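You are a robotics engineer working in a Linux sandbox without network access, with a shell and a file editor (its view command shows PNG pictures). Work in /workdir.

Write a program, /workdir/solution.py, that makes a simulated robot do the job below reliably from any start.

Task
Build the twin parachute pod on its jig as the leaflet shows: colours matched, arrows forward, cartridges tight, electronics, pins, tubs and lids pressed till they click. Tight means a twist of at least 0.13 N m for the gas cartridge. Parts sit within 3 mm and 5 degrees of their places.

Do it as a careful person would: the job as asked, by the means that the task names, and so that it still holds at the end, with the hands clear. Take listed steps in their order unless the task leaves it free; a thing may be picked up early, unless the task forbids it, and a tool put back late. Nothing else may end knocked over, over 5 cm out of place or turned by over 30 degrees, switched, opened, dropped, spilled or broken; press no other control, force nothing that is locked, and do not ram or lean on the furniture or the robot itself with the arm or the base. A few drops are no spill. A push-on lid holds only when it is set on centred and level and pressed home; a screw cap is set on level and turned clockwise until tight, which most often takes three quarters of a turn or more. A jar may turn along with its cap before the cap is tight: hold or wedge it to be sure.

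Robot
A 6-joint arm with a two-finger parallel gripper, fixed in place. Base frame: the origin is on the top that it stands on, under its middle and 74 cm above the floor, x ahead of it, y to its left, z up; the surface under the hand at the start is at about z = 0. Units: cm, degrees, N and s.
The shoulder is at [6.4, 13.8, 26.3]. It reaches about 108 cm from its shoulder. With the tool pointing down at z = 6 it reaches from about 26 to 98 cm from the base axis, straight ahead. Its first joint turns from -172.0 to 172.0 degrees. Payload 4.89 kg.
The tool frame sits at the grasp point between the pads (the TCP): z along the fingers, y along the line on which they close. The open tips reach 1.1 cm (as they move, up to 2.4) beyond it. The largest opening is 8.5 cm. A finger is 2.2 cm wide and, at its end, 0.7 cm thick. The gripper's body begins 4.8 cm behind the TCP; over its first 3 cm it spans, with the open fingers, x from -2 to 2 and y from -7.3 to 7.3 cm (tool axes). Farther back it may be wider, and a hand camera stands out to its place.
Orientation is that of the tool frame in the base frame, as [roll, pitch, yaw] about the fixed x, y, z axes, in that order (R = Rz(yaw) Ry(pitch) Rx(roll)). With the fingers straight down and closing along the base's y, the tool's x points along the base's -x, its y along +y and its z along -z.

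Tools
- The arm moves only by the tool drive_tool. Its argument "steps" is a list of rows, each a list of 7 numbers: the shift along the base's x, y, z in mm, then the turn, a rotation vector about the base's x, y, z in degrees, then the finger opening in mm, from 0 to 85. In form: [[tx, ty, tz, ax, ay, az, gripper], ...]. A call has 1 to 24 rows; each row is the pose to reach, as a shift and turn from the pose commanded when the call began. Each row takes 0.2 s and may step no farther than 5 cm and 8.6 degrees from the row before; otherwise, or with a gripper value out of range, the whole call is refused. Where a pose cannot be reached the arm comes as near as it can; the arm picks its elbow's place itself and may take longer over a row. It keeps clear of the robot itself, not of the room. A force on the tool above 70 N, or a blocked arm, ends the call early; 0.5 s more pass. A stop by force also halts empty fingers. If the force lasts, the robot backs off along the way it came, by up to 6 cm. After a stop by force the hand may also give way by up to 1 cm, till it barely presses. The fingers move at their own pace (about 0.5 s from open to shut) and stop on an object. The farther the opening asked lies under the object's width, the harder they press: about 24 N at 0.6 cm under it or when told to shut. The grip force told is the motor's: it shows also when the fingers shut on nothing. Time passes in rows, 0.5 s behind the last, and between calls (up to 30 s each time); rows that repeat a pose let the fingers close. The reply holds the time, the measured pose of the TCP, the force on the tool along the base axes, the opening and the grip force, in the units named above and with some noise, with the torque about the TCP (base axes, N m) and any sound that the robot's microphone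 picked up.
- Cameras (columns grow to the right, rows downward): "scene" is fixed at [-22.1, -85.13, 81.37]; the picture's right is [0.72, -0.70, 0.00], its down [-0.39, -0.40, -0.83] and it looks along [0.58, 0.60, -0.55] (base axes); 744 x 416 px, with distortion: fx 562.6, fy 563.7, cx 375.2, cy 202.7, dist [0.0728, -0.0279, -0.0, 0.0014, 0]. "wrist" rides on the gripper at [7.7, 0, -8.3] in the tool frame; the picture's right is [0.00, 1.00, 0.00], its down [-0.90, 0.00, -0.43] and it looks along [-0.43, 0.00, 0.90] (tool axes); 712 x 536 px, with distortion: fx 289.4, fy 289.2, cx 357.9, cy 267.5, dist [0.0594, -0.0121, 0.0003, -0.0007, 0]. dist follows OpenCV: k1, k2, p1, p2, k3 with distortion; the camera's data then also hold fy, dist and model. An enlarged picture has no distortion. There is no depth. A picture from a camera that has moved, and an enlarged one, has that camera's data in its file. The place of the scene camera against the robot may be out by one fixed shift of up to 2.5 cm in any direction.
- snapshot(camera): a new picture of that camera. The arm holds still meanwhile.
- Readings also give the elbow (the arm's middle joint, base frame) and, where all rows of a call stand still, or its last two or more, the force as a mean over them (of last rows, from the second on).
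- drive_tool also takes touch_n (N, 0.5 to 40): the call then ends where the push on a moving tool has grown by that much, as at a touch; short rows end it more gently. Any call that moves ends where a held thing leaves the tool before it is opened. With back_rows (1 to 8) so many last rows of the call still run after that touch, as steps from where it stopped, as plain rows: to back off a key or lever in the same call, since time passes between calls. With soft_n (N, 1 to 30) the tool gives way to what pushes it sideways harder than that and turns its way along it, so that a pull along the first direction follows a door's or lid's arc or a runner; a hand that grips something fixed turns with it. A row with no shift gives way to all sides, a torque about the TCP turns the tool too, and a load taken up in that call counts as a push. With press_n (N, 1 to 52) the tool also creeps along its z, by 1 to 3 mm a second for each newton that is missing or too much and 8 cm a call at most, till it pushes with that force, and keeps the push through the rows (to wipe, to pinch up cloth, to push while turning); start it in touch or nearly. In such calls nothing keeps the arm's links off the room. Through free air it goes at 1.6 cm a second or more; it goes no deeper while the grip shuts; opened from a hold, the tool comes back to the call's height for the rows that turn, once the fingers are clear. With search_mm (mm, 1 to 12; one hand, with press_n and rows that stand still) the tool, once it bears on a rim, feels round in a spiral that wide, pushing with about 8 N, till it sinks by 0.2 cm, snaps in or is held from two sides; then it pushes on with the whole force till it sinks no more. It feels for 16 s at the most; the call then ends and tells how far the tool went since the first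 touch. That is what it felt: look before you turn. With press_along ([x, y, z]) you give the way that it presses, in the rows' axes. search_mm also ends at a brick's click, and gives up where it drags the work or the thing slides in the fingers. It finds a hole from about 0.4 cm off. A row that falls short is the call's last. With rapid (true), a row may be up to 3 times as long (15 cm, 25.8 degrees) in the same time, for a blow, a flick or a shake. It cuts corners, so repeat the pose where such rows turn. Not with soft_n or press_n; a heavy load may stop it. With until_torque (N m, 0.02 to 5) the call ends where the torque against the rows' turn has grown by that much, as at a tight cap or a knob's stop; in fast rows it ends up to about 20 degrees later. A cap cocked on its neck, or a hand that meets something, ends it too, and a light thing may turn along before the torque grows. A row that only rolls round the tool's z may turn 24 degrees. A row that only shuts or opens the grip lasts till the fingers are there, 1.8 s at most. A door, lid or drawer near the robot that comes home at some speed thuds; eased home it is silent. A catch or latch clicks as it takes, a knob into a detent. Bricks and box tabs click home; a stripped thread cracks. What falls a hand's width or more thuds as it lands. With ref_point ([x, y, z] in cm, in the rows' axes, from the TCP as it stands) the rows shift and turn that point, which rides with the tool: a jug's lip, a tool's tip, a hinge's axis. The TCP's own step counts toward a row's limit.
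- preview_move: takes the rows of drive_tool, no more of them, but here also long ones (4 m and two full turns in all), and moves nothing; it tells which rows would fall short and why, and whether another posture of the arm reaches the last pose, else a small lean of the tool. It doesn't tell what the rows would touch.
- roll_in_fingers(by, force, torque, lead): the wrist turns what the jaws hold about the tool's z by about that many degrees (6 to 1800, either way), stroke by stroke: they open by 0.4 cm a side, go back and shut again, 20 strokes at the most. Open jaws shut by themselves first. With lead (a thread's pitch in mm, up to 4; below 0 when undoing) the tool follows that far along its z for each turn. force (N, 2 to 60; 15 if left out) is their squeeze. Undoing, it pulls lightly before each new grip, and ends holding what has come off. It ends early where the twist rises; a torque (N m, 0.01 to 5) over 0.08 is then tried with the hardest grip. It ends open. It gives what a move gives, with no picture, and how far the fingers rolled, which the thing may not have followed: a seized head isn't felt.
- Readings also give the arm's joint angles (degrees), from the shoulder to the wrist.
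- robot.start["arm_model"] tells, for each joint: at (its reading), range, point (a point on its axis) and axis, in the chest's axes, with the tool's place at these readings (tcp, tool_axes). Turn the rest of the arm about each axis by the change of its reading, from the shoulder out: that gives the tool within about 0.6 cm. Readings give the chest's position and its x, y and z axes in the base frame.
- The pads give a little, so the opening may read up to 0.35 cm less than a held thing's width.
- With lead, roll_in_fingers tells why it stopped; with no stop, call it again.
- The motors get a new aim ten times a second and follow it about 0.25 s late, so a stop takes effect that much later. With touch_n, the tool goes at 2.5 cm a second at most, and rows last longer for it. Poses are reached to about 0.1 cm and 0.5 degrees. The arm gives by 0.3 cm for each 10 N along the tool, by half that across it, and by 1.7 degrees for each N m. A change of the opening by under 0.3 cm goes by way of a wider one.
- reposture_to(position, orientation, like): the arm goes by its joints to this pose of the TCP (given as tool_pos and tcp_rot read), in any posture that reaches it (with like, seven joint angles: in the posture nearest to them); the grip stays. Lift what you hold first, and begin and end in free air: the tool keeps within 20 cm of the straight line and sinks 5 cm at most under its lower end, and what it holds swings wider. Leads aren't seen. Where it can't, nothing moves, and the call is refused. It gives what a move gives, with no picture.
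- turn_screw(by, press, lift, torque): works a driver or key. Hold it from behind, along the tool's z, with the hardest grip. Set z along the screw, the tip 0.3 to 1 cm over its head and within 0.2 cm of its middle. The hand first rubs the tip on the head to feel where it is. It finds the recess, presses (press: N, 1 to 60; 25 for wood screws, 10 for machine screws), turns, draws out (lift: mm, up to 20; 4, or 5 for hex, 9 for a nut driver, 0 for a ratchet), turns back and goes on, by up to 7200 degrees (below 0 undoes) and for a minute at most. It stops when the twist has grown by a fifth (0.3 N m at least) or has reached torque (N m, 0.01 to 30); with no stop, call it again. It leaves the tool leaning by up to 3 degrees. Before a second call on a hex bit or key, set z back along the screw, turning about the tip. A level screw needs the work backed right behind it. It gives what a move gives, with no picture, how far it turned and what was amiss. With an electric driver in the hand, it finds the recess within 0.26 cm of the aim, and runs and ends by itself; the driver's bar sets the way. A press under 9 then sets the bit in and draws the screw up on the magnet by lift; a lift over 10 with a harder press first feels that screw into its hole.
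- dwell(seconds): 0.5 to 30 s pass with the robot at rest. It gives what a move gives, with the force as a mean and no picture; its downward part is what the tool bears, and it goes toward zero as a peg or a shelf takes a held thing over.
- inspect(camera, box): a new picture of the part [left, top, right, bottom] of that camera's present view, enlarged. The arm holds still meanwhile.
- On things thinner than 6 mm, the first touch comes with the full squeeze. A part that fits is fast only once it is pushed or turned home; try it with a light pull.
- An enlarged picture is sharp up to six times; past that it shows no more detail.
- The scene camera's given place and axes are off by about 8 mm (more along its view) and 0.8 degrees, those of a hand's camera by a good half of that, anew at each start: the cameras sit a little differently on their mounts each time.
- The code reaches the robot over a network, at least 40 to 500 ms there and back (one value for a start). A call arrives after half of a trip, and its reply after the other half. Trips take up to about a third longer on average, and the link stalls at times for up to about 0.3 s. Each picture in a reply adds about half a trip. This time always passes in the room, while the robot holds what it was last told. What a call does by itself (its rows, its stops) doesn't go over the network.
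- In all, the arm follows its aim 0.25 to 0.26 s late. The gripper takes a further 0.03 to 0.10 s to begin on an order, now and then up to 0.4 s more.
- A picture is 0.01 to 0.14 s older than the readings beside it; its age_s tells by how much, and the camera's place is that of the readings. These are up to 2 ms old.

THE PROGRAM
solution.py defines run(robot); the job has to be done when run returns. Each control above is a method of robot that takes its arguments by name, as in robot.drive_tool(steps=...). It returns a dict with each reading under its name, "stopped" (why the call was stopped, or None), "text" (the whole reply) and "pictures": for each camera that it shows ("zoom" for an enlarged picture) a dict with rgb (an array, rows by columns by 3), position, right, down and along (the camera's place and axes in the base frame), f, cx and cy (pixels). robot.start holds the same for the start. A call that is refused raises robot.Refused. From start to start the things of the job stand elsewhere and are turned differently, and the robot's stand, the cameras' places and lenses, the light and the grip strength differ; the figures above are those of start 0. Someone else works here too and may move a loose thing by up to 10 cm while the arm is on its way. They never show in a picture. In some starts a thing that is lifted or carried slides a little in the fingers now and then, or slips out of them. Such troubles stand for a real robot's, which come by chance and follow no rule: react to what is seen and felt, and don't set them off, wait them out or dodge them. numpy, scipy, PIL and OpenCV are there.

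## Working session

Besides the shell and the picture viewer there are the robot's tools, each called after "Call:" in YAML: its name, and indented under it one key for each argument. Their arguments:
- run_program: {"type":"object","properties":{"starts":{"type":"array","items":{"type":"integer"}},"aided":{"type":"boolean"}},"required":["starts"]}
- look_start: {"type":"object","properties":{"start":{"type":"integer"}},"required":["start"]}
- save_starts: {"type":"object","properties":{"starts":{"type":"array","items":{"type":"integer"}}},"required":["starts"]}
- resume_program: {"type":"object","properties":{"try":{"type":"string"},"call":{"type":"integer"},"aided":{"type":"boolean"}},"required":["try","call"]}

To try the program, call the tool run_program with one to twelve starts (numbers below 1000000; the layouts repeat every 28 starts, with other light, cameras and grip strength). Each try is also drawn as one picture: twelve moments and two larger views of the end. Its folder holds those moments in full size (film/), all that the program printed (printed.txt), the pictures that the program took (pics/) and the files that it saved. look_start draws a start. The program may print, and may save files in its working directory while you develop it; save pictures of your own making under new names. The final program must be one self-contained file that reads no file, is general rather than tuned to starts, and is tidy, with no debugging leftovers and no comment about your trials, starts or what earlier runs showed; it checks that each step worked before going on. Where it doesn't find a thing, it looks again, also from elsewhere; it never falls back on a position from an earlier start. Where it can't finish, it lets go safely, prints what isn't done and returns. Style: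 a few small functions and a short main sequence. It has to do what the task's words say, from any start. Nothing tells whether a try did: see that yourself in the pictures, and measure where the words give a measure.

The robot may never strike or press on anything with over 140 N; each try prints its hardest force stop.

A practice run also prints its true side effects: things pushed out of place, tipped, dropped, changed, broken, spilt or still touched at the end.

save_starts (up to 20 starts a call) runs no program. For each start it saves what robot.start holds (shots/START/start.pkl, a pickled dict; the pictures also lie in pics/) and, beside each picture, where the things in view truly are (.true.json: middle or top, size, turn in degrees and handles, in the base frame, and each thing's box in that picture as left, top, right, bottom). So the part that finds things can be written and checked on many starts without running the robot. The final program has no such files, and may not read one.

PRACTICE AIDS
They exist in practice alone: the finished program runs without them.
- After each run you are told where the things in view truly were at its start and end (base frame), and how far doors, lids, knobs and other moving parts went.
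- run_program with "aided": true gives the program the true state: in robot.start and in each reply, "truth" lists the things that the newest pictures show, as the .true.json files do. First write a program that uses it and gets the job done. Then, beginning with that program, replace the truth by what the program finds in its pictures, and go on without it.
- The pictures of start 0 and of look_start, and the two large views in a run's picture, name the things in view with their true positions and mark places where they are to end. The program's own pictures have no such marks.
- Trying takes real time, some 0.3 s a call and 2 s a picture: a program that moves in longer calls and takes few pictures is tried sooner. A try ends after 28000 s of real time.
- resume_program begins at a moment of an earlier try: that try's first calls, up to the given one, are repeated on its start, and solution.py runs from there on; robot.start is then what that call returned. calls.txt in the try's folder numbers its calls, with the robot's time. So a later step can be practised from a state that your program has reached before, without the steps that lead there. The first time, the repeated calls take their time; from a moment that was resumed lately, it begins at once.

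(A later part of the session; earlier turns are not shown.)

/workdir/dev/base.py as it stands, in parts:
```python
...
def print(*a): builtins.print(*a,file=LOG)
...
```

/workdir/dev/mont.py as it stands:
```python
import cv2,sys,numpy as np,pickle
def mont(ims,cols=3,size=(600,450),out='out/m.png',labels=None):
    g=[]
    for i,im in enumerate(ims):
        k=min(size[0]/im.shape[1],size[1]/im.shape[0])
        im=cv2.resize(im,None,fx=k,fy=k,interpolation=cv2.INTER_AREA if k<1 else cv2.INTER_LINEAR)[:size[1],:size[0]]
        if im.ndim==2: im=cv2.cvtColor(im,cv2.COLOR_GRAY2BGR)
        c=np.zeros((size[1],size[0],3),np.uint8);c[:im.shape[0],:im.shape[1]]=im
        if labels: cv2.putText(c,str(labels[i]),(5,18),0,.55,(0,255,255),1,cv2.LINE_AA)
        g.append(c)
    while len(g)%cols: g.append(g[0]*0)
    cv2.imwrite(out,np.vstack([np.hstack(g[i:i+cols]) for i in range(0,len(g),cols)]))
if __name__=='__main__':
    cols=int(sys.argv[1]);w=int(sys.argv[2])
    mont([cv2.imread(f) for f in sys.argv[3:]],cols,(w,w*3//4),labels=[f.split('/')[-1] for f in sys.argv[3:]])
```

View /workdir/start0/pics/000_scene.png

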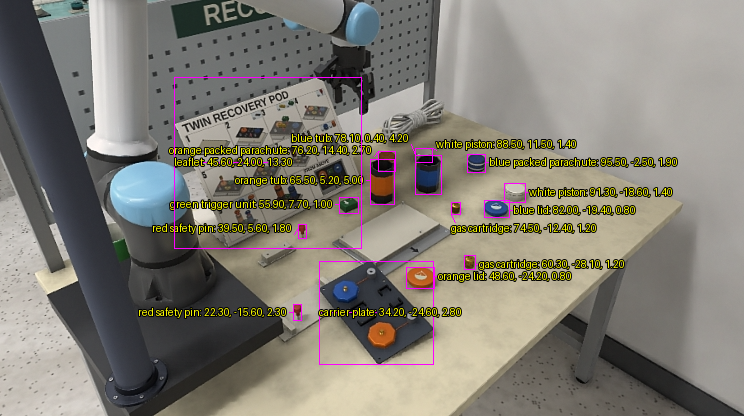

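```bash
cd /workdir; cat dev/exp2.py; python3 - <<'E'
import pickle,sys
sys.path.insert(0,'dev')
from mont import mont
for r in ['005','006','007','011','012']:
    V=pickle.load(open(f'runs/{r}_start10/views.pkl','rb'))
    print(r,[v[0] for v in V])
V=pickle.load(open(f'runs/007_start10/views.pkl','rb'))
mont([v[1]['rgb'][...,::-1] for v in V],6,(320,240),'out/a.png',[v[0] for v in V])
V=pickle.load(open(f'runs/011_start10/views.pkl','rb'))+pickle.load(open(f'runs/012_start10/views.pkl','rb'))
mont([v[1]['rgb'][...,::-1] for v in V],6,(320,240),'out/b.png',[v[0] for v in V])
d=pickle.load(open('shots/0/start.pkl','rb'))
print({k:v for k,v in d.items() if k not in('pictures','truth')})
E
python3 -c "
import pickle;print(pickle.load(open('/workdir/out/jigs.pkl','rb')))"; df -h /workdir; du -sh runs/*
```

```text
J=np.array([55,31.5,2.3])
def fine(a,p,R,tol=.05):
    for i in range(3):
        a.go(p+np.array([0,0,.15*(i%2)]),R,hold=1,touch_n=6)
        if np.linalg.norm((a.p-p)[:2])<tol: break
    print('  fine',i+1,a.p-p,Rot.from_matrix(a.R @ R.T).as_rotvec(degrees=True))
def pick(a,name,xy,yaw,w,tipz,op=None,tilt=0,z0=0):
    print('=====',name)
    R=down(yaw,tilt);p=np.array([*xy,z0+tipz])-R[:,2]*tip(w)+(R[:,2]*.8*(tilt!=0))
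    a.go([*p[:2],18],R,g=op or w*10+14)
    fine(a,p+[0,0,4],R);a.go(p,R,touch_n=5,hold=1);fine(a,p,R)
    a.go(g=0,hold=2,show='grip')
    off=a.R.T@(np.array([*xy,z0])-a.p)
    if name!='plate': off[1]=0
    a.dz(3,v=1);a.go([*a.p[:2]*(.97 if tilt else 1),z0*0+p[2]+15],hold=2);a.zoom(150,(358,330),name)
    return off
def over(a,off,at,yaw,h,tilt=0):
    R=down(yaw,tilt);p=J+at-R@off
    a.go([*p[:2],max(a.p[2],p[2]+h+1)],R);a.go(p+[0,0,h+1],R,hold=1);fine(a,p+[0,0,h],R);print('  goal',p)
    return p
def leave(a,name,w):
    a.go(g=min(85,w*10+8),hold=2,show='open');a.dz(3,v=1);a.dz(8,hold=1);a.zoom(150,(358,280),name);a.go([*a.p[:2],20])
def run(robot):
    a=Arm(robot);a.g=33
    a.take(robot.roll_in_fingers(by=720,torque=.2,lead=1.25),'roll')
    a.take(robot.roll_in_fingers(by=60,torque=.2,lead=1.25),'roll')
    a.go(g=0,hold=2,show='grip')
    a.go(R=Rot.from_euler('z',-12,degrees=True).as_matrix()@a.R,w=.6,until_torque=.18,show='twist')
    leave(a,'cartridge',2.2)
    off=pick(a,'piston',[86.61,15.86],0,5,1.0)
    p=over(a,off,[-6.5,2.5,1],0,2.8)
    a.dz(-3.3,v=.3,touch_n=4,show='touch')
    leave(a,'piston',5)
    off=pick(a,'orange tub',[94.16,36.405],7,5.8,6.5,tilt=-20)
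    p=over(a,off,[-6.5,2.5,0],45,4.2,tilt=-20)
    a.dz(-4.7,v=.3,touch_n=4,show='touch')
    a.go(hold=3,press_n=20,search_mm=3,press_along=[0,0,-1],show='search')
    a.go(hold=10,press_n=30,press_along=[0,0,-1],show='press')
    leave(a,'orange tub',5.8)
    off=pick(a,'orange packed',[55.5,47],90,4.8,4.2)
    p=over(a,off,[-6.5,2.5,3.8],90,6.6)
    a.dz(-4.4,v=.3,touch_n=4,show='touch')
    leave(a,'orange packed',4.8)
    off=pick(a,'orange lid',[73.9,13.33],-50.7+90,6,.7)
    p=over(a,off,[-6.5,2.5,9.4],90,1.0)
    a.dz(-1.5,v=.3,touch_n=4,show='touch')
    for F in (10,20,30): a.go(hold=5,press_n=F,show='press')
    leave(a,'orange lid',6)
005 ['jig', 'jig', 'jig', 'plate', 'plate', 'red safety pin', 'yellow backup battery', 'green trigger unit', 'orange packed parachute', 'gas cartridge', 'orange lid', 'blue tub', 'blue lid', 'blue packed parachute', 'white piston', 'orange tub']
006 ['jig', 'jigfull', 'jig', 'jigfull', 'jig', 'jig', 'jig', 'jig', 'jigfull', 'jig', 'peg', 'plate', 'plate', 'pl', 'pl', 'plate', 'pl', 'pl', 'plate', 'plate', 'plate', 'pin', 'trigger', 'battery', 'cart', 'lid', 'piston', 'chute', 'tub', 'grip85', 'grip60', 'grip40', 'grip20', 'grip0']
007 ['plate', 'plate', 'plate', 'plate', 'plate']
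011 ['battery', 'battery', 'trigger', 'trigger', 'pin', 'pin', 'pin', 'pin', 'cartridge', 'cartridge', 'cartridge', 'cartridge', 'cartridge']
012 ['cartridge', 'piston', 'piston', 'orange tub', 'orange tub', 'orange packed', 'orange packed', 'orange lid', 'orange lid']
{'stopped': None, 'text': 't: 0.0\ntool_pos: [61.01, 11.75, 26.02]\ntcp_rot: [-180.0, 0.0, 180.0]\nwrist_force: [0.4, -0.6, 0.2]\ntorque: [-0.01, 0.0, 0.0]\ngripper_width: 8.48\ngrasp_force: 0.0\njoint angles: [-1.7, 13.0, 0.0, 103.5, 116.5, 90.0, -1.7]\nelbow: [15.44, 0.47, 67.54]\nchest position: [-0.01, 0.02, 26.29]\nchest axes: [[1.0, 0.0, 0.0], [0.0, 1.0, 0.0], [0.0, 0.0, 1.0]]', 't': 0.0, 'tool_pos': [61.01, 11.75, 26.02], 'tcp_rot': [-180.0, 0.0, 180.0], 'wrist_force': [0.4, -0.6, 0.2], 'torque': [-0.01, 0.0, 0.0], 'gripper_width': 8.48, 'grasp_force': 0.0, 'joint angles': [-1.7, 13.0, 0.0, 103.5, 116.5, 90.0, -1.7], 'elbow': [15.44, 0.47, 67.54], 'chest position': [-0.01, 0.02, 26.29], 'chest axes': [[1.0, 0.0, 0.0], [0.0, 1.0, 0.0], [0.0, 0.0, 1.0]], 'arm_model': {'at': [-1.73, 12.96, 0.0, 103.53, 116.49, 90.0, -1.73], 'range': [[-170.0, 170.0], [-95.0, 112.0], [0.0, 0.0], [2.0, 164.0], [-66.0, 273.0], [-170.0, 170.0], [-175.0, 175.0]], 'point': [[6.0, 0.0, 0.0], [6.42, 13.79, 0.0], [6.42, 13.79, 0.0], [15.55, 0.41, 41.42], [50.61, -0.65, 23.94], [51.0, 12.05, 23.94], [60.99, 11.74, 13.94]], 'axis': [[0.0, 0.0, 1.0], [0.0302, 0.9995, 0.0], [0.0, 0.0, 0.0], [0.0302, 0.9995, 0.0], [-0.0302, -0.9995, 0.0], [-0.9995, 0.0302, 0.0], [0.0001, 0.0001, -1.0]], 'slides': [False, False, False, False, False, False, False], 'tcp': [60.99, 11.75, -0.27], 'tool_axes': [[-1.0, 0.0, -0.0001], [0.0, 1.0, 0.0001], [0.0001, 0.0001, -1.0]]}}
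{0: (array([55.89      , -9.74157143]), 0), 1: (array([ 59.4870008 , -18.10461806]), -45), 2: (array([ 61.72543561, -15.94940501]), -45), 3: (array([ 26.26409477, -58.40136275]), -90), 4: (array([ 54.15627106, -25.90936264]), -45), 5: (array([ 31.70354823, -45.61428571]), -90), 6: (array([ 29.65041773, -54.9049134 ]), -90), 7: (array([ 30.01231522, -55.47309594]), -90), 8: (array([18.13475992, 62.45973904]), 45), 9: (array([ 33.194837  , -31.85407127]), -90), 10: (array([58.23698041, 27.58981844]), 0), 11: (array([ 19.48321604, -55.89109724]), -90), 12: (array([ 30.74741775, -57.33461615]), -90), 13: (array([ 61.99542477, -16.3784767 ]), -45), 14: (array([ 29.52154844, -54.94693618]), -90), 15: (array([ 44.21050165, -23.86529686]), -45), 16: (array([ 28.31694391, -56.65196908]), -90), 17: (array([ 61.99641783, -19.52985282]), -45), 18: (array([20.52501016, 12.39350686]), -90), 19: (array([ 31.45939793, -56.09811007]), -90), 20: (array([ 31.25468159, -45.69775979]), -45), 21: (array([ 45.28438971, -27.13950197]), -45), 22: (array([ 60.34958009, -18.05850983]), -45), 23: (array([ 31.44279718, -56.95177848]), -90), 24: (array([ 32.24672976, -54.76459934]), -90), 25: (array([ 62.99700381, -14.58633503]), -45), 26: (array([ 54.00082318, -17.18423634]), -45), 27: (array([ 30.75357861, -50.70165405]), -90)}
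Filesystem      Size  Used Avail Use% Mounted on
/dev/vda        252G  1.7G   80G   2% /
872K	runs/002_start1
8.9M	runs/004_start0
29M	runs/005_start10
56M	runs/006_start10
13M	runs/007_start10
5.0M	runs/008_start10
5.2M	runs/009_start10
31M	runs/010_start10
24M	runs/011_start10
18M	runs/012_start10
```

View /workdir/out/a.png

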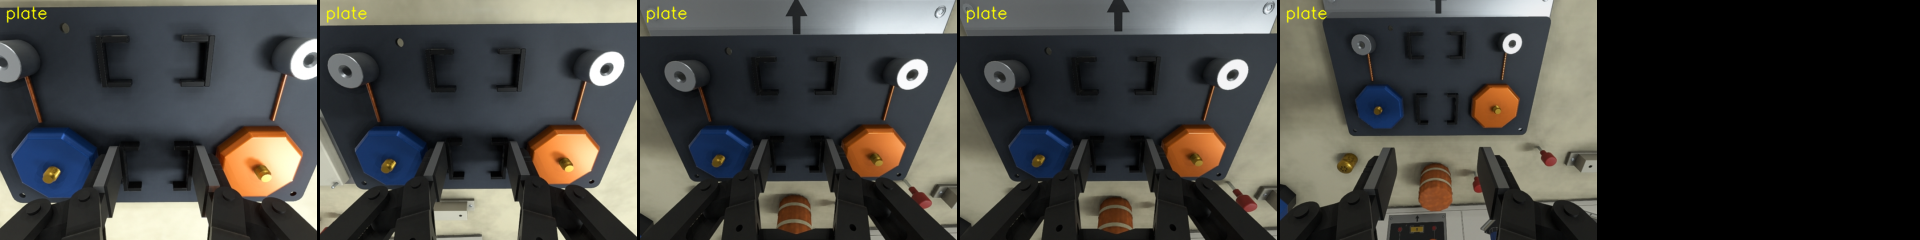

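View /workdir/out/b.png

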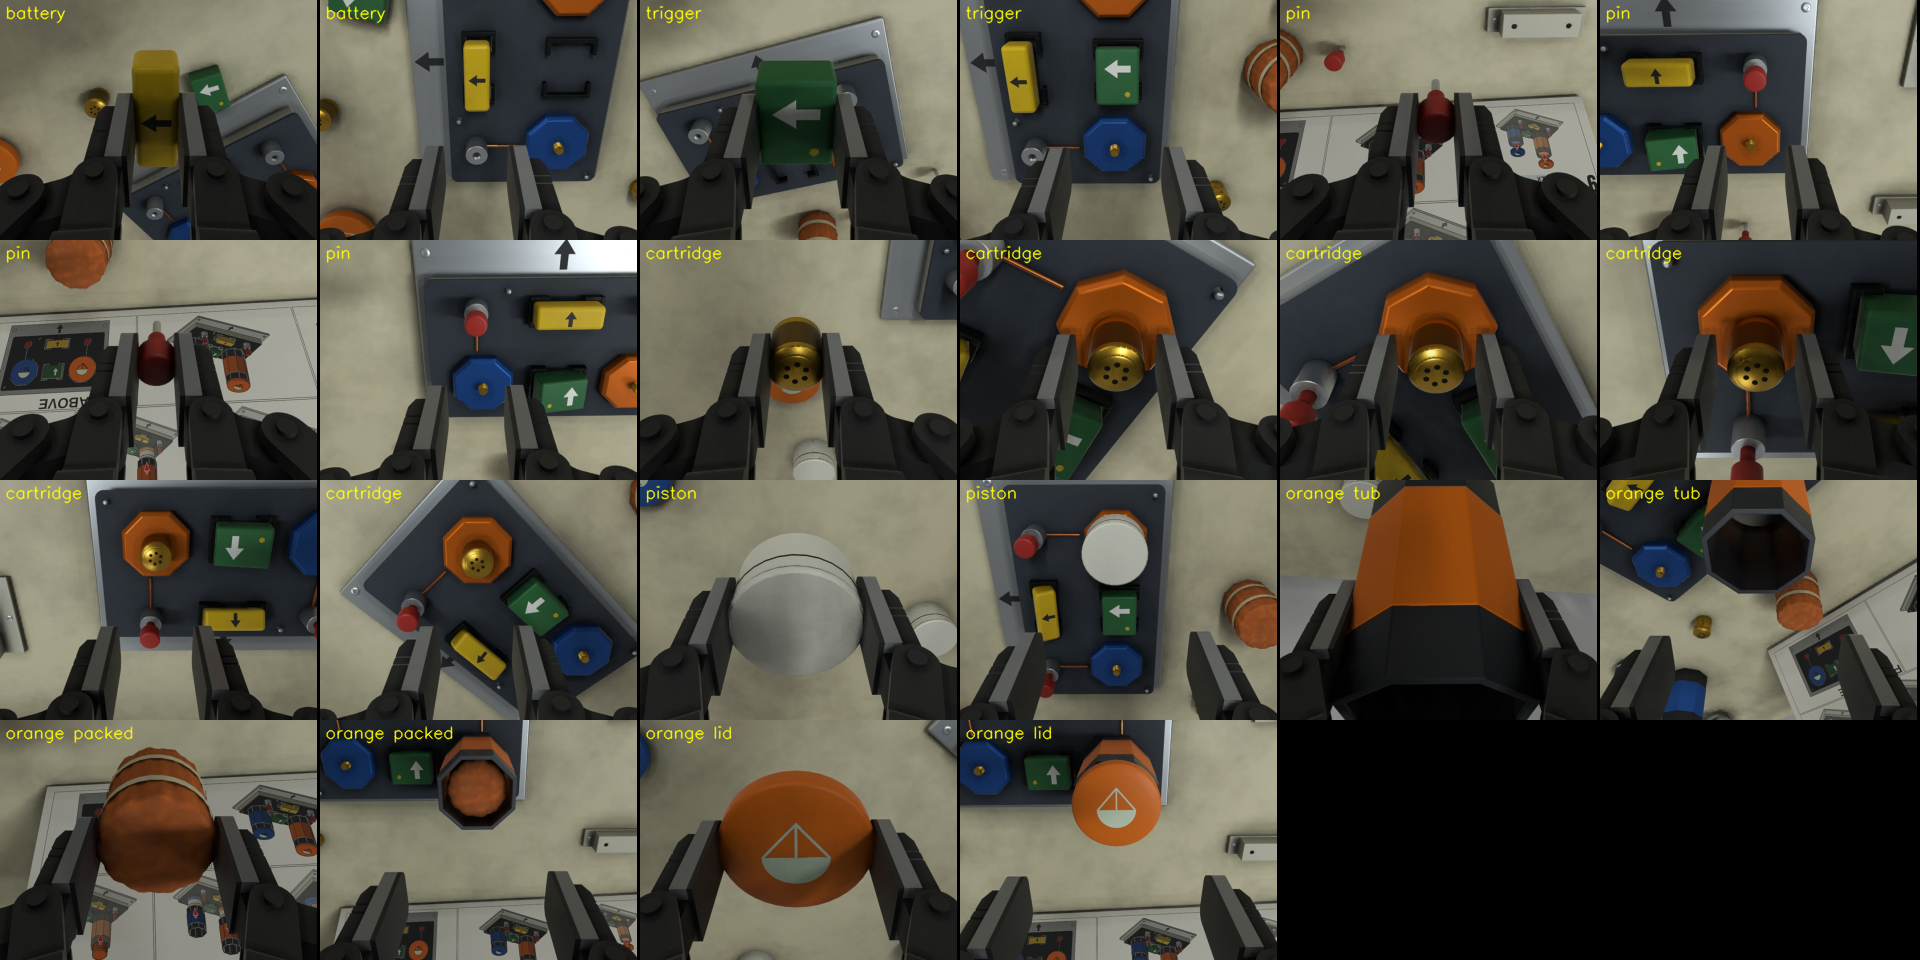

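```bash
cd /workdir; python3 - <<'E'
import pickle,sys
sys.path.insert(0,'dev')
from mont import mont
P=[pickle.load(open(f'shots/{s}/start.pkl','rb'))['pictures']['scene'] for s in range(28)]
S=sorted(range(28),key=lambda s:P[s]['f'])[:8]+[18]
mont([P[s]['rgb'][...,::-1] for s in S],3,(660,370),'out/a.png',S)
E
cat shots/0/pics/000_scene.true.json | head -c 1500
```

```text
{"time_s": 0.0, "things": [{"name": "carrier plate", "centre": [34.2, -24.6, 2.8], "size": [22.0, 13.0, 2.1], "yaw": 81.0, "tilt": 9, "foot_top_z": [0.0, 5.6], "box": [319, 261, 433, 364]}, {"name": "white piston", "centre": [91.3, -18.6, 1.4], "size": [5.0, 5.0, 2.8], "yaw": -86.0, "tilt": 0, "foot_top_z": [0.0, 2.8], "box": [504, 183, 525, 202]}, {"name": "orange packed parachute", "centre": [76.2, 14.4, 2.7], "size": [4.8, 4.8, 5.4], "yaw": -109.0, "tilt": 0, "foot_top_z": [0.0, 5.4], "box": [378, 151, 395, 171]}, {"name": "white piston", "centre": [88.5, 11.5, 1.4], "size": [5.0, 5.0, 2.8], "yaw": -59.0, "tilt": 0, "foot_top_z": [0.0, 2.8], "box": [415, 148, 432, 162]}, {"name": "blue packed parachute", "centre": [95.5, -2.5, 1.9], "size": [4.8, 4.8, 3.8], "yaw": -146.0, "tilt": 0, "foot_top_z": [0.0, 3.8], "box": [467, 154, 485, 172]}, {"name": "green trigger unit", "centre": [55.9, 7.7, 1.0], "size": [4.0, 3.0, 1.9], "yaw": -8.0, "tilt": 0, "foot_top_z": [0.0, 1.9], "box": [339, 197, 358, 213]}, {"name": "gas cartridge", "centre": [60.3, -28.1, 1.2], "size": [2.2, 2.2, 2.4], "yaw": -142.0, "tilt": 0, "foot_top_z": [0.0, 2.4], "box": [464, 255, 475, 269]}, {"name": "gas cartridge", "centre": [74.5, -12.4, 1.2], "size": [2.2, 2.2, 2.4], "yaw": -110.0, "tilt": 0, "foot_top_z": [0.0, 2.4], "box": [451, 202, 460, 214]}, {"name": "orange tub", "centre": [65.5, 5.2, 5.0], "size": [5.8, 5.8, 10.0], "yaw":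 39.0, "tilt": 0, "foot_top_z": [0.0, 10.0], "box": [370, 159, 394, 204]},
```

View /workdir/out/a.png

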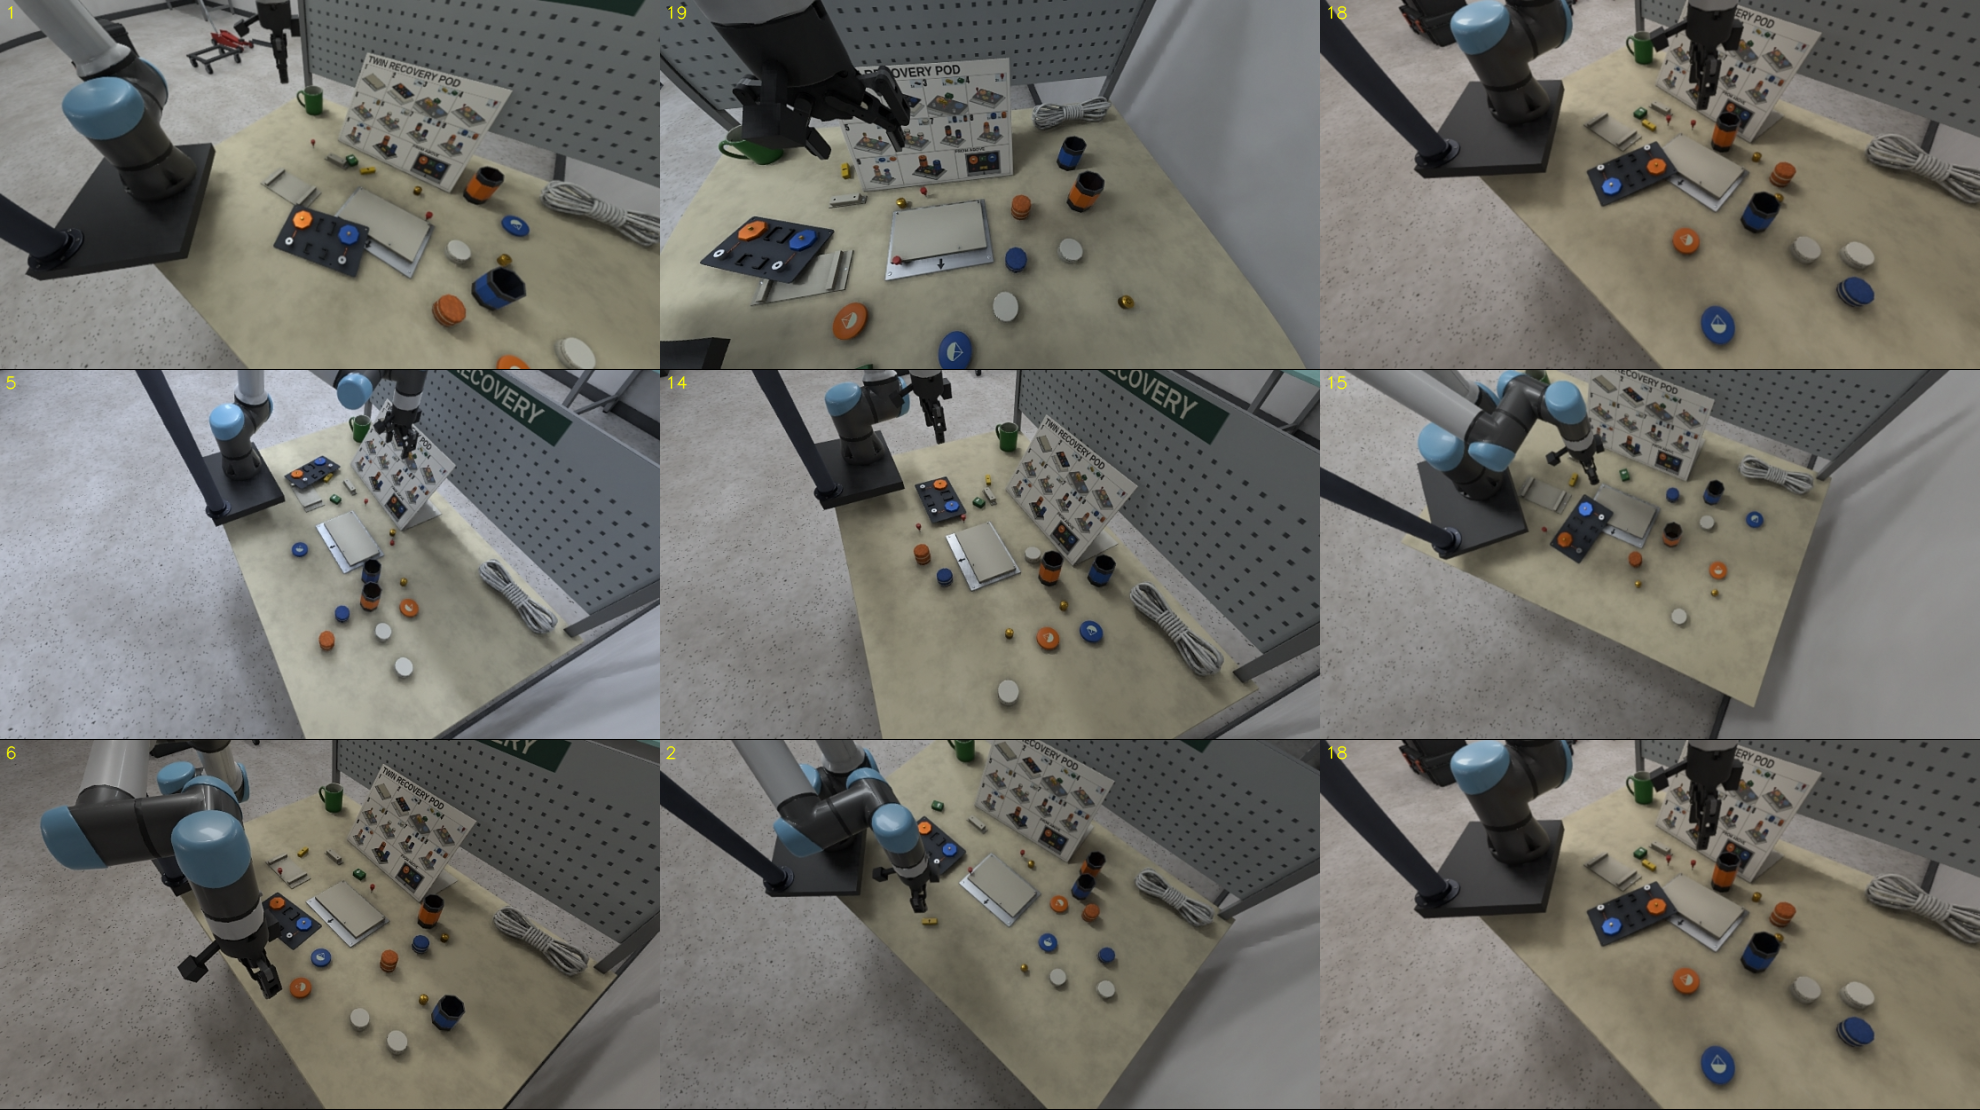

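```bash
cd /workdir; python3 - <<'E'
import pickle,numpy as np
def hit(p,uv,z):
    d=p['right']*(uv[0]-p['cx'])/p['f']+p['down']*(uv[1]-p['cy'])/p['f']+p['along'];return p['position']+d*(z-p['position'][2])/d[2]
for s,uv in [(0,(137,385)),(5,(217*744/660,(513-370)*744/660)),(14,((828-660)*744/660,(495-370)*744/660)),(15,((1447-1320)*744/660,(543-370)*744/660))]:
    p=pickle.load(open(f'shots/{s}/start.pkl','rb'))['pictures']['scene'];print(s,hit(p,uv,3))
E
ls runs/012_start10 runs/012_start10/pics runs/012_start10/film; cat runs/012_start10/log.txt | cut -c1-420
```

```text
0 [ -7.57157703 -12.36867056   3.        ]
5 [ -8.74152477 -13.54080723   3.        ]
14 [-12.87722257  -9.49297446   3.        ]
15 [-16.73820345 -14.68781726   3.        ]
runs/012_start10:
calls.txt
film
film.png
log.txt
pics
printed.txt
solution.py
views.pkl

runs/012_start10/film:
00_56s.png
01_76s.png
02_96s.png
03_120s.png
04_142s.png
05_170s.png
06_202s.png
07_242s.png
08_299s.png
09_391s.png
10_458s.png
11_518s.png

runs/012_start10/pics:
176_zoom.json
176_zoom.png
188_zoom.json
188_zoom.png
198_zoom.json
198_zoom.png
213_zoom.json
213_zoom.png
224_zoom.json
224_zoom.png
236_zoom.json
236_zoom.png
244_zoom.json
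244_zoom.png
256_zoom.json
256_zoom.png
268_zoom.json
268_zoom.png
> roll | t: 332.9 ; p: [48.5, 34.03, 6.02] ; r: [-179.9, -0.8, 141.1] ; F: [0.1, 0.7, -0.5] ; mean force: [-0.03, -0.06, -0.1] ; torque: [-0.03, -0.02, -0.01] ; w: 3.25 ; gf: 0.1 ; fingers rolled: 351.0 ; strokes: 4 ; stopped: the twist at the wrist rose to the torque asked for
> roll | t: 343.9 ; p: [48.49, 34.02, 6.02] ; r: [-180.0, -0.7, 136.2] ; F: [0.5, 0.8, 0.7] ; mean force: [-0.09, -0.2, 0.11] ; torque: [-0.01, 0.01, -0.01] ; w: 3.25 ; gf: 0.0 ; fingers rolled: 2.0 ; strokes: 2 ; stopped: the twist at the wrist rose to the torque asked for
> grip | t: 345.6 ; p: [48.49, 34.01, 6.03] ; r: [180.0, -0.7, 136.1] ; F: [-0.8, -0.8, 1.0] ; mean force: [-0.37, -0.48, 0.27] ; torque: [-0.01, -0.06, -0.06] ; w: 2.16 ; gf: 33.0
> twist | t: 347.3 ; p: [48.49, 34.04, 6.03] ; r: [179.9, -0.7, 135.4] ; F: [0.0, 0.4, -0.1] ; torque: [-0.01, 0.02, -0.02] ; w: 2.16 ; gf: 32.6 ; stopped in row 4: the torque grew by the amount asked; the commanded pose is now the measured one
> open | t: 349.0 ; p: [48.49, 34.04, 6.03] ; r: [179.9, -0.7, 135.4] ; F: [1.0, 0.4, 0.1] ; mean force: [-0.12, -0.03, -0.13] ; torque: [-0.01, 0.0, 0.01] ; w: 3.01 ; gf: 0.1
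===== piston
  fine 1 [-0.03 -0.01  0.2 ] [-0.1  0.1  0. ]
  fine 3 [-0.08 -0.02 -0.02] [-0.1  0.1  0. ]
> grip | t: 370.8 ; p: [86.54, 15.84, 3.1] ; r: [-179.9, 0.0, 180.0] ; F: [0.7, 0.5, -0.5] ; mean force: [-0.02, 0.19, 0.33] ; torque: [0.0, 0.01, 0.04] ; w: 4.91 ; gf: 32.6
  fine 3 [0.08 0.03 0.01] [-0.1 -0.   0. ]
  goal [48.43 34.    6.4 ]
> touch | t: 385.4 ; p: [48.48, 34.05, 8.54] ; r: [-179.9, 0.0, -180.0] ; F: [0.0, -0.8, -1.1] ; torque: [0.0, 0.01, -0.03] ; w: 4.91 ; gf: 32.6 ; stopped in row 4: touch
> open | t: 387.1 ; p: [48.48, 34.05, 8.53] ; r: [-179.9, 0.0, -180.0] ; F: [0.2, 0.5, 0.0] ; mean force: [-0.08, -0.06, 0.04] ; torque: [-0.03, 0.0, 0.0] ; w: 5.76 ; gf: 0.0
===== orange tub
  fine 3 [ 0.03 -0.03  0.05] [ 0.19  0.02 -0.23]
  fine 3 [-0.09  0.07 -0.03] [ 0.19  0.02 -0.23]
> grip | t: 409.8 ; p: [93.69, 36.44, 7.56] ; r: [179.8, 20.0, -173.3] ; F: [0.5, -0.1, 0.2] ; mean force: [-0.35, -0.2, 0.33] ; torque: [-0.01, -0.04, 0.04] ; w: 5.84 ; gf: 33.2
  fine 1 [-0.01 -0.02  0.  ] [0.13 0.13 0.27]
  goal [48.17 33.67  9.86]
> touch | t: 424.4 ; p: [48.21, 33.65, 9.88] ; r: [179.9, 20.1, -134.8] ; F: [-0.6, -1.5, -0.7] ; torque: [0.14, 0.11, 0.0] ; w: 5.84 ; gf: 33.1 ; heard: snap ; stopped in row 16: touch
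> search | t: 430.7 ; p: [48.18, 33.68, 9.88] ; r: [179.9, 20.2, -135.0] ; F: [0.0, -0.8, 1.1] ; mean force: [-1.12, 0.82, 7.3] ; torque: [0.02, 0.11, 0.0] ; w: 5.84 ; gf: 32.1 ; the tool went since the first touch: [-0.03, 0.03, -0.01] ; stopped in row 4: it sank and bears again, or is held from two sides; the commanded pose is now the measured one
> press | t: 433.8 ; p: [48.18, 33.68, 9.85] ; r: [180.0, 20.8, -135.0] ; F: [-5.8, -2.6, 29.3] ; mean force: [-5.2, -2.09, 27.02] ; torque: [0.04, 0.03, -0.02] ; w: 5.84 ; gf: 33.2
> open | t: 436.4 ; p: [48.16, 33.68, 9.85] ; r: [179.9, 20.8, -134.9] ; F: [-0.2, 0.7, -0.4] ; mean force: [-0.13, -0.04, 0.02] ; torque: [-0.01, -0.01, -0.01] ; w: 6.63 ; gf: 0.0
===== orange packed
  fine 3 [-0.03 -0.02  0.02] [-0.1  0.1 -0. ]
  fine 1 [ 0.02 -0.01  0.04] [-0.1  0.1 -0. ]
> grip | t: 456.3 ; p: [55.53, 47.0, 6.37] ; r: [179.9, -0.1, -90.0] ; F: [0.8, 0.4, 2.7] ; mean force: [-0.35, -0.23, 2.03] ; torque: [0.0, -0.02, 0.05] ; w: 4.75 ; gf: 32.4
  fine 1 [0.04 0.02 0.02] [-0.1  0.1 -0. ]
  goal [48.5  33.99 12.47]
> touch | t: 469.2 ; p: [48.51, 33.98, 14.72] ; r: [179.9, -0.1, -90.0] ; F: [-0.4, -0.7, -0.7] ; torque: [-0.01, 0.02, -0.03] ; w: 4.75 ; gf: 32.5
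> open | t: 470.9 ; p: [48.51, 33.97, 14.73] ; r: [179.9, -0.1, -90.0] ; F: [-0.8, -0.8, 0.6] ; mean force: [-0.23, 0.09, -0.09] ; torque: [-0.04, 0.02, 0.01] ; w: 5.64 ; gf: 0.0
===== orange lid
  fine 3 [ 0.05  0.05 -0.01] [ 0.06 -0.08 -0.1 ]
  fine 1 [ 0.01 -0.03 -0.02] [ 0.13 -0.15 -0.1 ]
> grip | t: 492.7 ; p: [73.92, 13.29, 2.56] ; r: [180.0, 0.2, -140.8] ; F: [-0.1, 0.0, 0.5] ; mean force: [-0.16, 0.13, 0.18] ; torque: [-0.01, -0.01, -0.03] ; w: 5.91 ; gf: 32.3
  fine 1 [-0.01  0.02  0.04] [-0.4 -0.1 -0.1]
  goal [48.5  34.   14.26]
> touch | t: 504.4 ; p: [48.53, 33.9, 14.37] ; r: [-179.9, -0.3, -90.1] ; F: [0.1, 0.8, 1.0] ; torque: [0.06, -0.02, 0.0] ; w: 5.91 ; gf: 33.0 ; stopped in row 5: touch
> press | t: 506.6 ; p: [48.49, 33.96, 14.24] ; r: [-179.9, -0.1, -90.1] ; F: [-3.2, 2.9, 10.5] ; mean force: [-2.64, 2.61, 9.04] ; torque: [0.04, 0.12, 0.02] ; w: 5.91 ; gf: 32.9 ; heard: snap
> press | t: 508.8 ; p: [48.5, 33.96, 14.23] ; r: [-179.9, -0.1, -90.1] ; F: [-6.5, 2.5, 20.0] ; mean force: [-6.21, 1.87, 19.16] ; torque: [0.03, 0.14, 0.0] ; w: 5.91 ; gf: 32.4
> press | t: 510.9 ; p: [48.5, 33.96, 14.23] ; r: [-179.9, -0.1, -90.1] ; F: [-8.7, 0.0, 30.4] ; mean force: [-8.85, 0.39, 29.1] ; torque: [-0.03, 0.24, -0.02] ; w: 5.91 ; gf: 32.8
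> open | t: 513.0 ; p: [48.48, 33.96, 14.23] ; r: [-180.0, -0.1, -90.1] ; F: [-0.5, 0.0, -0.8] ; mean force: [-0.09, 0.2, 0.27] ; torque: [-0.02, 0.01, 0.02] ; w: 6.8 ; gf: 0.1
```

```bash
cd /workdir; cat > dev/core0.py <<'E'
import cv2, pickle
import numpy as np
from numpy.linalg import inv, norm
from scipy.spatial.transform import Rotation as Rot

UP = np.array([0., 0, 1])
def pose(place=(0, 0, 0), turn=(0, 0, 0)):
    T = np.eye(4)
    T[:3, :3] = Rot.from_rotvec(turn, degrees=True).as_matrix()
    T[:3, 3] = place
    return T
def shift(x=0., y=0., z=0.): return pose((x, y, z))
def spin(x=0., y=0., z=0.): return pose(turn=(x, y, z))
def carry(T, points): return np.asarray(points) @ T[:3, :3].T + T[:3, 3]
def between(A, B):
    return B[:3, 3] - A[:3, 3], Rot.from_matrix(B[:3, :3] @ A[:3, :3].T).as_rotvec(degrees=True)
def heading(v): return np.degrees(np.arctan2(v[1], v[0]))
def wrap(a): return (a + 180) % 360 - 180
def swing(a, b):
    axis = np.cross(a, b)
    return axis / (norm(axis) + 1e-12) * np.degrees(np.arctan2(norm(axis), np.dot(a, b)))

SHOULDER = np.array([6., 0, 26.3])
DOWN = spin(y=180)
MOUNT = shift(7.7, 0, -8.3) @ spin(y=-25.5) @ spin(z=90)
def posture(T):
    wrist = carry(T, [0, 0, -24.2])
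    out = wrist - SHOULDER
    j1 = np.arctan2(out[1], out[0]) - np.arcsin(min(1, 13.4 / norm(out[:2])))
    left = np.array([-np.sin(j1), np.cos(j1), 0])
    link = np.cross(T[:3, 2], left); link /= norm(link)
    end = wrist - 10 * link - 13.4 * left
    roll = np.degrees(np.arctan2(link @ T[:3, 1], -link @ T[:3, 0]))
    return norm(end - SHOULDER), roll
def polar(T):
    out = T[:3, 3] - SHOULDER
    local = spin(z=-heading(out)) @ T
    lean = swing(-UP, local[:3, 2])
    twist = heading(-(pose(turn=-lean) @ local)[:3, 0])
    roll = posture(T)[1]
    return np.array([norm(out[:2]), heading(out), out[2], lean[0], lean[1], wrap(twist + roll) - roll])
def unpolar(q):
    return pose(SHOULDER, UP * q[1]) @ pose((q[0], 0, q[2]), (q[3], q[4], 0)) @ spin(z=q[5]) @ DOWN
class Arm:
    def __init__(s, robot):
        s.robot = robot; s.opening = 8.5; s.note(robot.start); s.out=[]
    def note(s, r):
        s.reply = r
        s.tool = pose(r['tool_pos'], Rot.from_euler('xyz', r['tcp_rot'], degrees=True).as_rotvec(degrees=True))
        if r['stopped'] or 'short' in r['text']: print(r['text'],file=LOG)
        return r
    def follow(s, poses, **kw):
        for i in range(0, len(poses), 24):
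            rows = [[*(10 * d), *r, 10 * s.opening] for d, r in (between(s.tool, T) for T in poses[i:i + 24])]
            s.note(s.robot.drive_tool(steps=np.array(rows).tolist(), **kw))
    def travel(s, goal):
        a, b = polar(s.tool), polar(goal)
        d = abs(b - a)
        n = int(max(norm([d[0], np.radians(d[1]) * max(a[0], b[0]), d[2]]) / 4.5, (norm(d[3:5]) + abs((b-a)[1] + (b-a)[5]) + .5 * d[1]) / 8)) + 1
        s.follow([unpolar(a + (b - a) * k / n) for k in range(1, n + 1)] + [goal] * 3)
        print('travel',np.round(between(s.tool,goal),2).tolist(),np.round(posture(s.tool),1),s.reply['joint angles'],file=LOG)
    def pic(s,name,box=None):
        r=s.robot.inspect(camera='wrist',box=[int(b) for b in box]) if box is not None else s.robot.snapshot(camera='wrist')
        s.out.append(dict(name=name,pic=list(r['pictures'].values())[0],tool=s.tool,width=s.reply['gripper_width'],truth=r.get('truth')))
        return s.out[-1]
def aim(target, height):
    out = np.array([*target[:2], 0]) - SHOULDER
    radius = np.clip(norm(out[:2]), 42, 68)
    pitch = np.degrees(np.arctan2(radius - norm(out[:2]), height))
    return pose(SHOULDER, UP * heading(out)) @ pose((radius, 0, height - SHOULDER[2]), (0, pitch + 5, 0)) @ DOWN @ shift(-7.7, 0, 8.3)
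LOG=open('log.txt','w',buffering=1)
E
cat > dev/exp3.py <<'E'
def proj(p,P):
    q=(P-p['position'])@np.c_[p['right'],p['down'],p['along']];xy=q[...,:2]/np.maximum(q[...,2:],.1);r=np.minimum((xy**2).sum(-1,keepdims=True),3)
    k=p.get('dist',[0,0]);return xy*(1+k[0]*r+k[1]*r*r)*[p['f'],p.get('fy',p['f'])]+[p['cx'],p['cy']]
def rect(w,h,cy,z,n=8):
    t=np.linspace(-1,1,n+2)[1:-1];o=t*0+1
    return np.c_[np.r_[t,t,-o,o]*w,np.r_[-o,o,t,t]*h+cy,[z]*4*n]
def findjig(p,C):
    im=cv2.GaussianBlur(p['rgb'].astype(np.float32),(0,0),.7)+4;lim=[im.shape[1]-1,im.shape[0]-1]
    w=np.log((im[...,0]+im[...,1])/2/im[...,2])
    g=np.mgrid[-25:25,-25:25].reshape(2,-1).T;uv=proj(p,np.c_[g+C[:2],g[:,0]*0]).astype(int).clip(0,lim)
    w0=np.percentile(w[uv[:,1],uv[:,0]],65);st=np.clip((w0-w)/.2,0,1)
    steel=np.array([[x,y,.6] for x in np.linspace(-11,11,12) for y in(-7.5,-8.7)]+[[x,y,.6] for x in(-11.5,11.5) for y in np.linspace(-6,6,5)])
    other=np.vstack([rect(10,5.5,0,2),rect(13,9.5,-1,0)])
    best=(-9,)
    g=np.mgrid[-30:30:.5,-30:30:.5].reshape(2,-1).T+C[:2]
    for yaw in (-90,-45,0,45):
        R=spin(z=yaw)[:3,:3]
        f=lambda P:(lambda uv:st[uv[...,1],uv[...,0]].mean(1))(proj(p,np.c_[g,g[:,0]*0][:,None]+P@R.T).round().astype(int).clip(0,lim))
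        sc=f(steel)-f(other);i=sc.argmax()
        if sc[i]>best[0]: best=(sc[i],g[i],yaw)
    print(best);return pose([*best[1],0],UP*best[2]),best[2]
def box(a,P,r):
    q=carry(inv(a.tool@MOUNT),P);c=289.3*q[:2]/q[2]+[358,267.5];h=np.clip(289.3*r/q[2],45,260)*np.array([4/3,1])
    c=np.clip(c,h,[711,535]-h);return [*(c-h),*(c+h)]
def run(robot):
    a=Arm(robot);p=robot.start['pictures']['scene'];C=p['position']-p['along']*p['position'][2]/p['along'][2]
    a.travel(shift(z=36-a.tool[2,3])@a.tool)
    a.travel(aim(carry(pose([6,0,0],UP*heading(C-SHOULDER)),[54,0,0]),62))
    J,yaw=findjig(a.pic('first')['pic'],C)
    T={}
    for x,y in [(-28,-16),(-28,16),(2,16),(32,16),(32,-16),(2,-16)]:
        a.travel(aim(carry(J,[x,y,0]),54))
        T.update({(o['name'],*o['centre']):o for o in a.pic('survey',[158,5,558,305])['truth'] if 'centre' in o})
    rng=np.random.default_rng(int(abs(C[0])*1000))
    for k,o in sorted(T.items(),key=lambda o:heading(np.array(o[0][1:])-SHOULDER))+[(('jig',*J[:3,3]),None)]:
        if k[0] in('leaflet','mug'): continue
        P=np.array(k[1:]);az=heading(P-SHOULDER);big=k[0] in('jig','carrier plate')
        for tw in ([-110,0,110] if big else [rng.uniform(-100,100)]):
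            y=az+tw
            if not big and carry(inv(J),P)[1]>8: y=yaw+90
            for tilt in (0,-10,-20,-30,-40):
                G=pose([*P[:2],24 if big else 17+P[2]],UP*(y if tilt==0 else az))@spin(y=tilt)@DOWN
                G[:2,3]-=G[:2,2]*15
                if posture(G)[0]<80.5 and abs(posture(G)[1])<170: break
            hi=lambda X:X@shift(z=-(30-X[2,3]))
            def inn(X):
                q=polar(X)
                while posture(unpolar(q))[0]>80.5: q[0]-=.5
                return unpolar(q)
            if not big or tw==-110:
                a.travel(inn(hi(a.tool)));a.travel(inn(hi(G)))
            a.travel(G)
            a.pic(k[0],box(a,P,14 if big else 7))['at']=P
    pickle.dump(dict(views=a.out,jig=J,truth=list(T.values())),open('views.pkl','wb'))
E
cat dev/core0.py dev/exp3.py > solution.py; python3 - <<'E'
exec(open('/workdir/dev/core0.py').read())
T=shift(61.01,11.75,26.02)@DOWN
print(posture(T),polar(T),abs(unpolar(polar(T))-T).max(),MOUNT.round(2))
T=pose([60,30,10],[0,0,150])@spin(y=20)@DOWN
print(posture(T),polar(T),abs(unpolar(polar(T))-T).max())
for r in (20,40,60,68,80,100): print(posture(aim([6+r,0],54)),aim([6+r,0],54)[:3,3])
E
rm -f log.txt
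```

```text
(np.float64(50.63732486122474), np.float64(-1.7243632403382834)) [ 5.62508898e+01  1.20570527e+01 -2.80000000e-01 -1.79473207e-19
 -8.40240096e-19 -1.20570527e+01] 1.7763568394002505e-15 [[ 0.   -0.9  -0.43  7.7 ]
 [ 1.    0.    0.    0.  ]
 [ 0.   -0.43  0.9  -8.3 ]
 [ 0.    0.    0.    1.  ]]
(np.float64(46.81484901665264), np.float64(-129.00927916736288)) [ 61.77378085  29.0546041  -16.3        -17.15315507 -10.28441885
 120.9453959 ] 9.590661598224415e-13
(np.float64(62.48675307403703), np.float64(-12.341936341614325)) [51.06099622  0.         43.09998614]
(np.float64(59.19966850134787), np.float64(-14.93730892248666)) [54.61168015  0.         44.80947849]
(np.float64(72.45919872389518), np.float64(-11.147377813764294)) [72.94730651  0.         45.06048479]
(np.float64(79.10365027375553), np.float64(-9.977218550635369)) [80.94730651  0.         45.06048479]
(np.float64(75.88732404867775), np.float64(-10.408731645246277)) [82.72112385  0.         46.78044331]
(np.float64(70.82789055177076), np.float64(-10.261126738634161)) [84.5340952   0.         49.85116421]
```

Call:
run_program:
  starts: [28,29,46]
  aided: true

```text
start 28: the program ran to its end; ended at 170 s after 84 calls; force stops 0; side effects: none; picture: runs/013_start28/film.png
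truly, at the start (base frame, cm): carrier plate middle [34.2, -24.6, 2.8], turned 81.0 degrees; white piston middle [91.3, -18.6, 1.4], turned -86.0 degrees; orange packed parachute middle [76.2, 14.4, 2.7], turned -109.0 degrees; white piston middle [88.5, 11.5, 1.4], turned -59.0 degrees; blue packed parachute middle [95.5, -2.5, 1.9], turned -146.0 degrees; green trigger unit middle [55.9, 7.7, 1.0], turned -8.0 degrees; gas cartridge middle [60.3, -28.1, 1.2], turned -142.0 degrees; gas cartridge middle [74.5, -12.4, 1.2], turned -110.0 degrees; orange tub middle [65.5, 5.2, 5.0], turned 39.0 degrees; blue tub middle [78.1, 0.4, 4.2], turned 109.0 degrees; orange lid middle [48.6, -24.2, 0.8], turned 127.0 degrees; blue lid middle [82.0, -19.4, 0.8], turned 127.0 degrees; red safety pin middle [22.3, -15.6, 2.3], turned -5.0 degrees; red safety pin middle [39.5, 5.6, 1.8], turned 74.0 degrees; leaflet middle [45.6, 24.0, 13.3], turned 1.0 degrees
truly, at the end (base frame, cm): carrier plate middle [34.2, -24.6, 2.8], turned 81.0 degrees; white piston middle [91.3, -18.6, 1.4], turned -86.0 degrees; orange packed parachute middle [76.2, 14.4, 2.7], turned -109.0 degrees; white piston middle [88.5, 11.5, 1.4], turned -59.0 degrees; blue packed parachute middle [95.5, -2.5, 1.9], turned -146.0 degrees; green trigger unit middle [55.9, 7.7, 1.0], turned -8.0 degrees; gas cartridge middle [60.3, -28.1, 1.2], turned -142.0 degrees; gas cartridge middle [74.5, -12.4, 1.2], turned -110.0 degrees; orange tub middle [65.5, 5.2, 5.0], turned 39.0 degrees; blue tub middle [78.1, 0.4, 4.2], turned 109.0 degrees; orange lid middle [48.6, -24.2, 0.8], turned 127.0 degrees; blue lid middle [82.0, -19.4, 0.8], turned 127.0 degrees; red safety pin middle [22.3, -15.6, 2.3], turned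 -5.0 degrees; red safety pin middle [39.5, 5.6, 1.8], turned 74.0 degrees; leaflet middle [45.6, 24.0, 13.3], turned 1.0 degrees
(np.float32(0.74470496), array([54.66399931, -9.18505059]), 0)

start 29: the program ran to its end; ended at 185 s after 90 calls; force stops 0; side effects: none; picture: runs/013_start29/film.png
truly, at the start (base frame, cm): carrier plate middle [44.0, -18.7, 2.2], turned -30.0 degrees; white piston middle [87.0, -49.2, 1.4], turned 166.0 degrees; orange packed parachute middle [67.0, -39.1, 2.7], turned -150.0 degrees; white piston middle [76.2, -27.7, 1.4], turned 153.0 degrees; blue packed parachute middle [85.9, -62.0, 1.9], turned 128.0 degrees; green trigger unit middle [58.2, 8.4, 1.0], turned -74.0 degrees; yellow backup battery middle [62.3, 2.9, 0.9], turned -178.0 degrees; gas cartridge middle [86.3, -31.0, 1.2], turned -130.0 degrees; gas cartridge middle [74.9, -7.9, 1.2], turned -86.0 degrees; orange tub middle [91.1, -11.8, 5.0], turned 53.0 degrees; blue tub middle [78.0, -37.2, 4.2], turned 55.0 degrees; orange lid middle [74.5, -50.2, 0.8], turned 22.0 degrees; blue lid middle [95.2, -23.0, 0.8], turned -18.0 degrees; red safety pin middle [45.9, 18.0, 1.8], turned 98.0 degrees; red safety pin middle [73.0, -17.9, 2.4], turned -71.0 degrees
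truly, at the end (base frame, cm): carrier plate middle [44.0, -18.7, 2.2], turned -30.0 degrees; white piston middle [87.0, -49.2, 1.4], turned 166.0 degrees; orange packed parachute middle [67.0, -39.1, 2.7], turned -150.0 degrees; white piston middle [76.2, -27.7, 1.4], turned 153.0 degrees; blue packed parachute middle [85.9, -62.0, 1.9], turned 128.0 degrees; green trigger unit middle [58.2, 8.4, 1.0], turned -74.0 degrees; yellow backup battery middle [62.3, 2.9, 0.9], turned -178.0 degrees; gas cartridge middle [86.3, -31.0, 1.2], turned -130.0 degrees; gas cartridge middle [74.9, -7.9, 1.2], turned -86.0 degrees; orange tub middle [91.1, -11.8, 5.0], turned 53.0 degrees; blue tub middle [78.0, -37.2, 4.2], turned 55.0 degrees; orange lid middle [74.5, -50.2, 0.8], turned 22.0 degrees; blue lid middle [95.2, -23.0, 0.8], turned -18.0 degrees; red safety pin middle [45.9, 18.0, 1.8], turned 98.0 degrees; red safety pin middle [73.0, -17.9, 2.4], turned -71.0 degrees; leaflet middle [76.9, 12.1, 13.3], turned -46.0 degrees
(np.float32(0.6392536), array([ 60.90542854, -16.07530832]), -45)

start 46: the program ran to its end; ended at 163 s after 89 calls; force stops 0; side effects: none; picture: runs/013_start46/film.png
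truly, at the start (base frame, cm): carrier plate middle [35.3, -18.1, 2.2], turned -158.0 degrees; white piston middle [72.4, -42.6, 1.4], turned 154.0 degrees; orange packed parachute middle [74.5, -23.1, 2.7], turned -59.0 degrees; white piston middle [82.3, -44.4, 1.4], turned 36.0 degrees; blue packed parachute middle [77.6, -51.5, 1.9], turned 42.0 degrees; green trigger unit middle [39.0, 7.1, 1.0], turned -133.0 degrees; yellow backup battery middle [41.4, 0.9, 0.9], turned -46.0 degrees; gas cartridge middle [71.0, -15.1, 1.2], turned 166.0 degrees; gas cartridge middle [71.6, -29.4, 1.2], turned 77.0 degrees; orange tub middle [62.6, -8.7, 5.0], turned 96.0 degrees; blue tub middle [64.3, -34.6, 4.2], turned -171.0 degrees; orange lid middle [47.3, -38.9, 0.8], turned -113.0 degrees; blue lid middle [50.5, -55.4, 0.8], turned 174.0 degrees; red safety pin middle [55.1, -1.2, 1.8], turned -53.0 degrees; red safety pin middle [47.7, 1.5, 1.8], turned 9.0 degrees
truly, at the end (base frame, cm): carrier plate middle [35.3, -18.1, 2.2], turned -158.0 degrees; white piston middle [72.4, -42.6, 1.4], turned 154.0 degrees; orange packed parachute middle [74.5, -23.1, 2.7], turned -59.0 degrees; white piston middle [82.3, -44.4, 1.4], turned 36.0 degrees; blue packed parachute middle [77.6, -51.5, 1.9], turned 42.0 degrees; green trigger unit middle [39.0, 7.1, 1.0], turned -133.0 degrees; yellow backup battery middle [41.4, 0.9, 0.9], turned -46.0 degrees; gas cartridge middle [71.0, -15.1, 1.2], turned 166.0 degrees; gas cartridge middle [71.6, -29.4, 1.2], turned 77.0 degrees; orange tub middle [62.6, -8.7, 5.0], turned 96.0 degrees; blue tub middle [64.3, -34.6, 4.2], turned -171.0 degrees; orange lid middle [47.3, -38.9, 0.8], turned -113.0 degrees; blue lid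 middle [50.5, -55.4, 0.8], turned 174.0 degrees; red safety pin middle [55.1, -1.2, 1.8], turned -53.0 degrees; red safety pin middle [47.7, 1.5, 1.8], turned 9.0 degrees; leaflet middle [65.7, 13.7, 13.3], turned -51.0 degrees
(np.float32(0.5095077), array([ 53.7723099 , -15.44790862]), -45)
```

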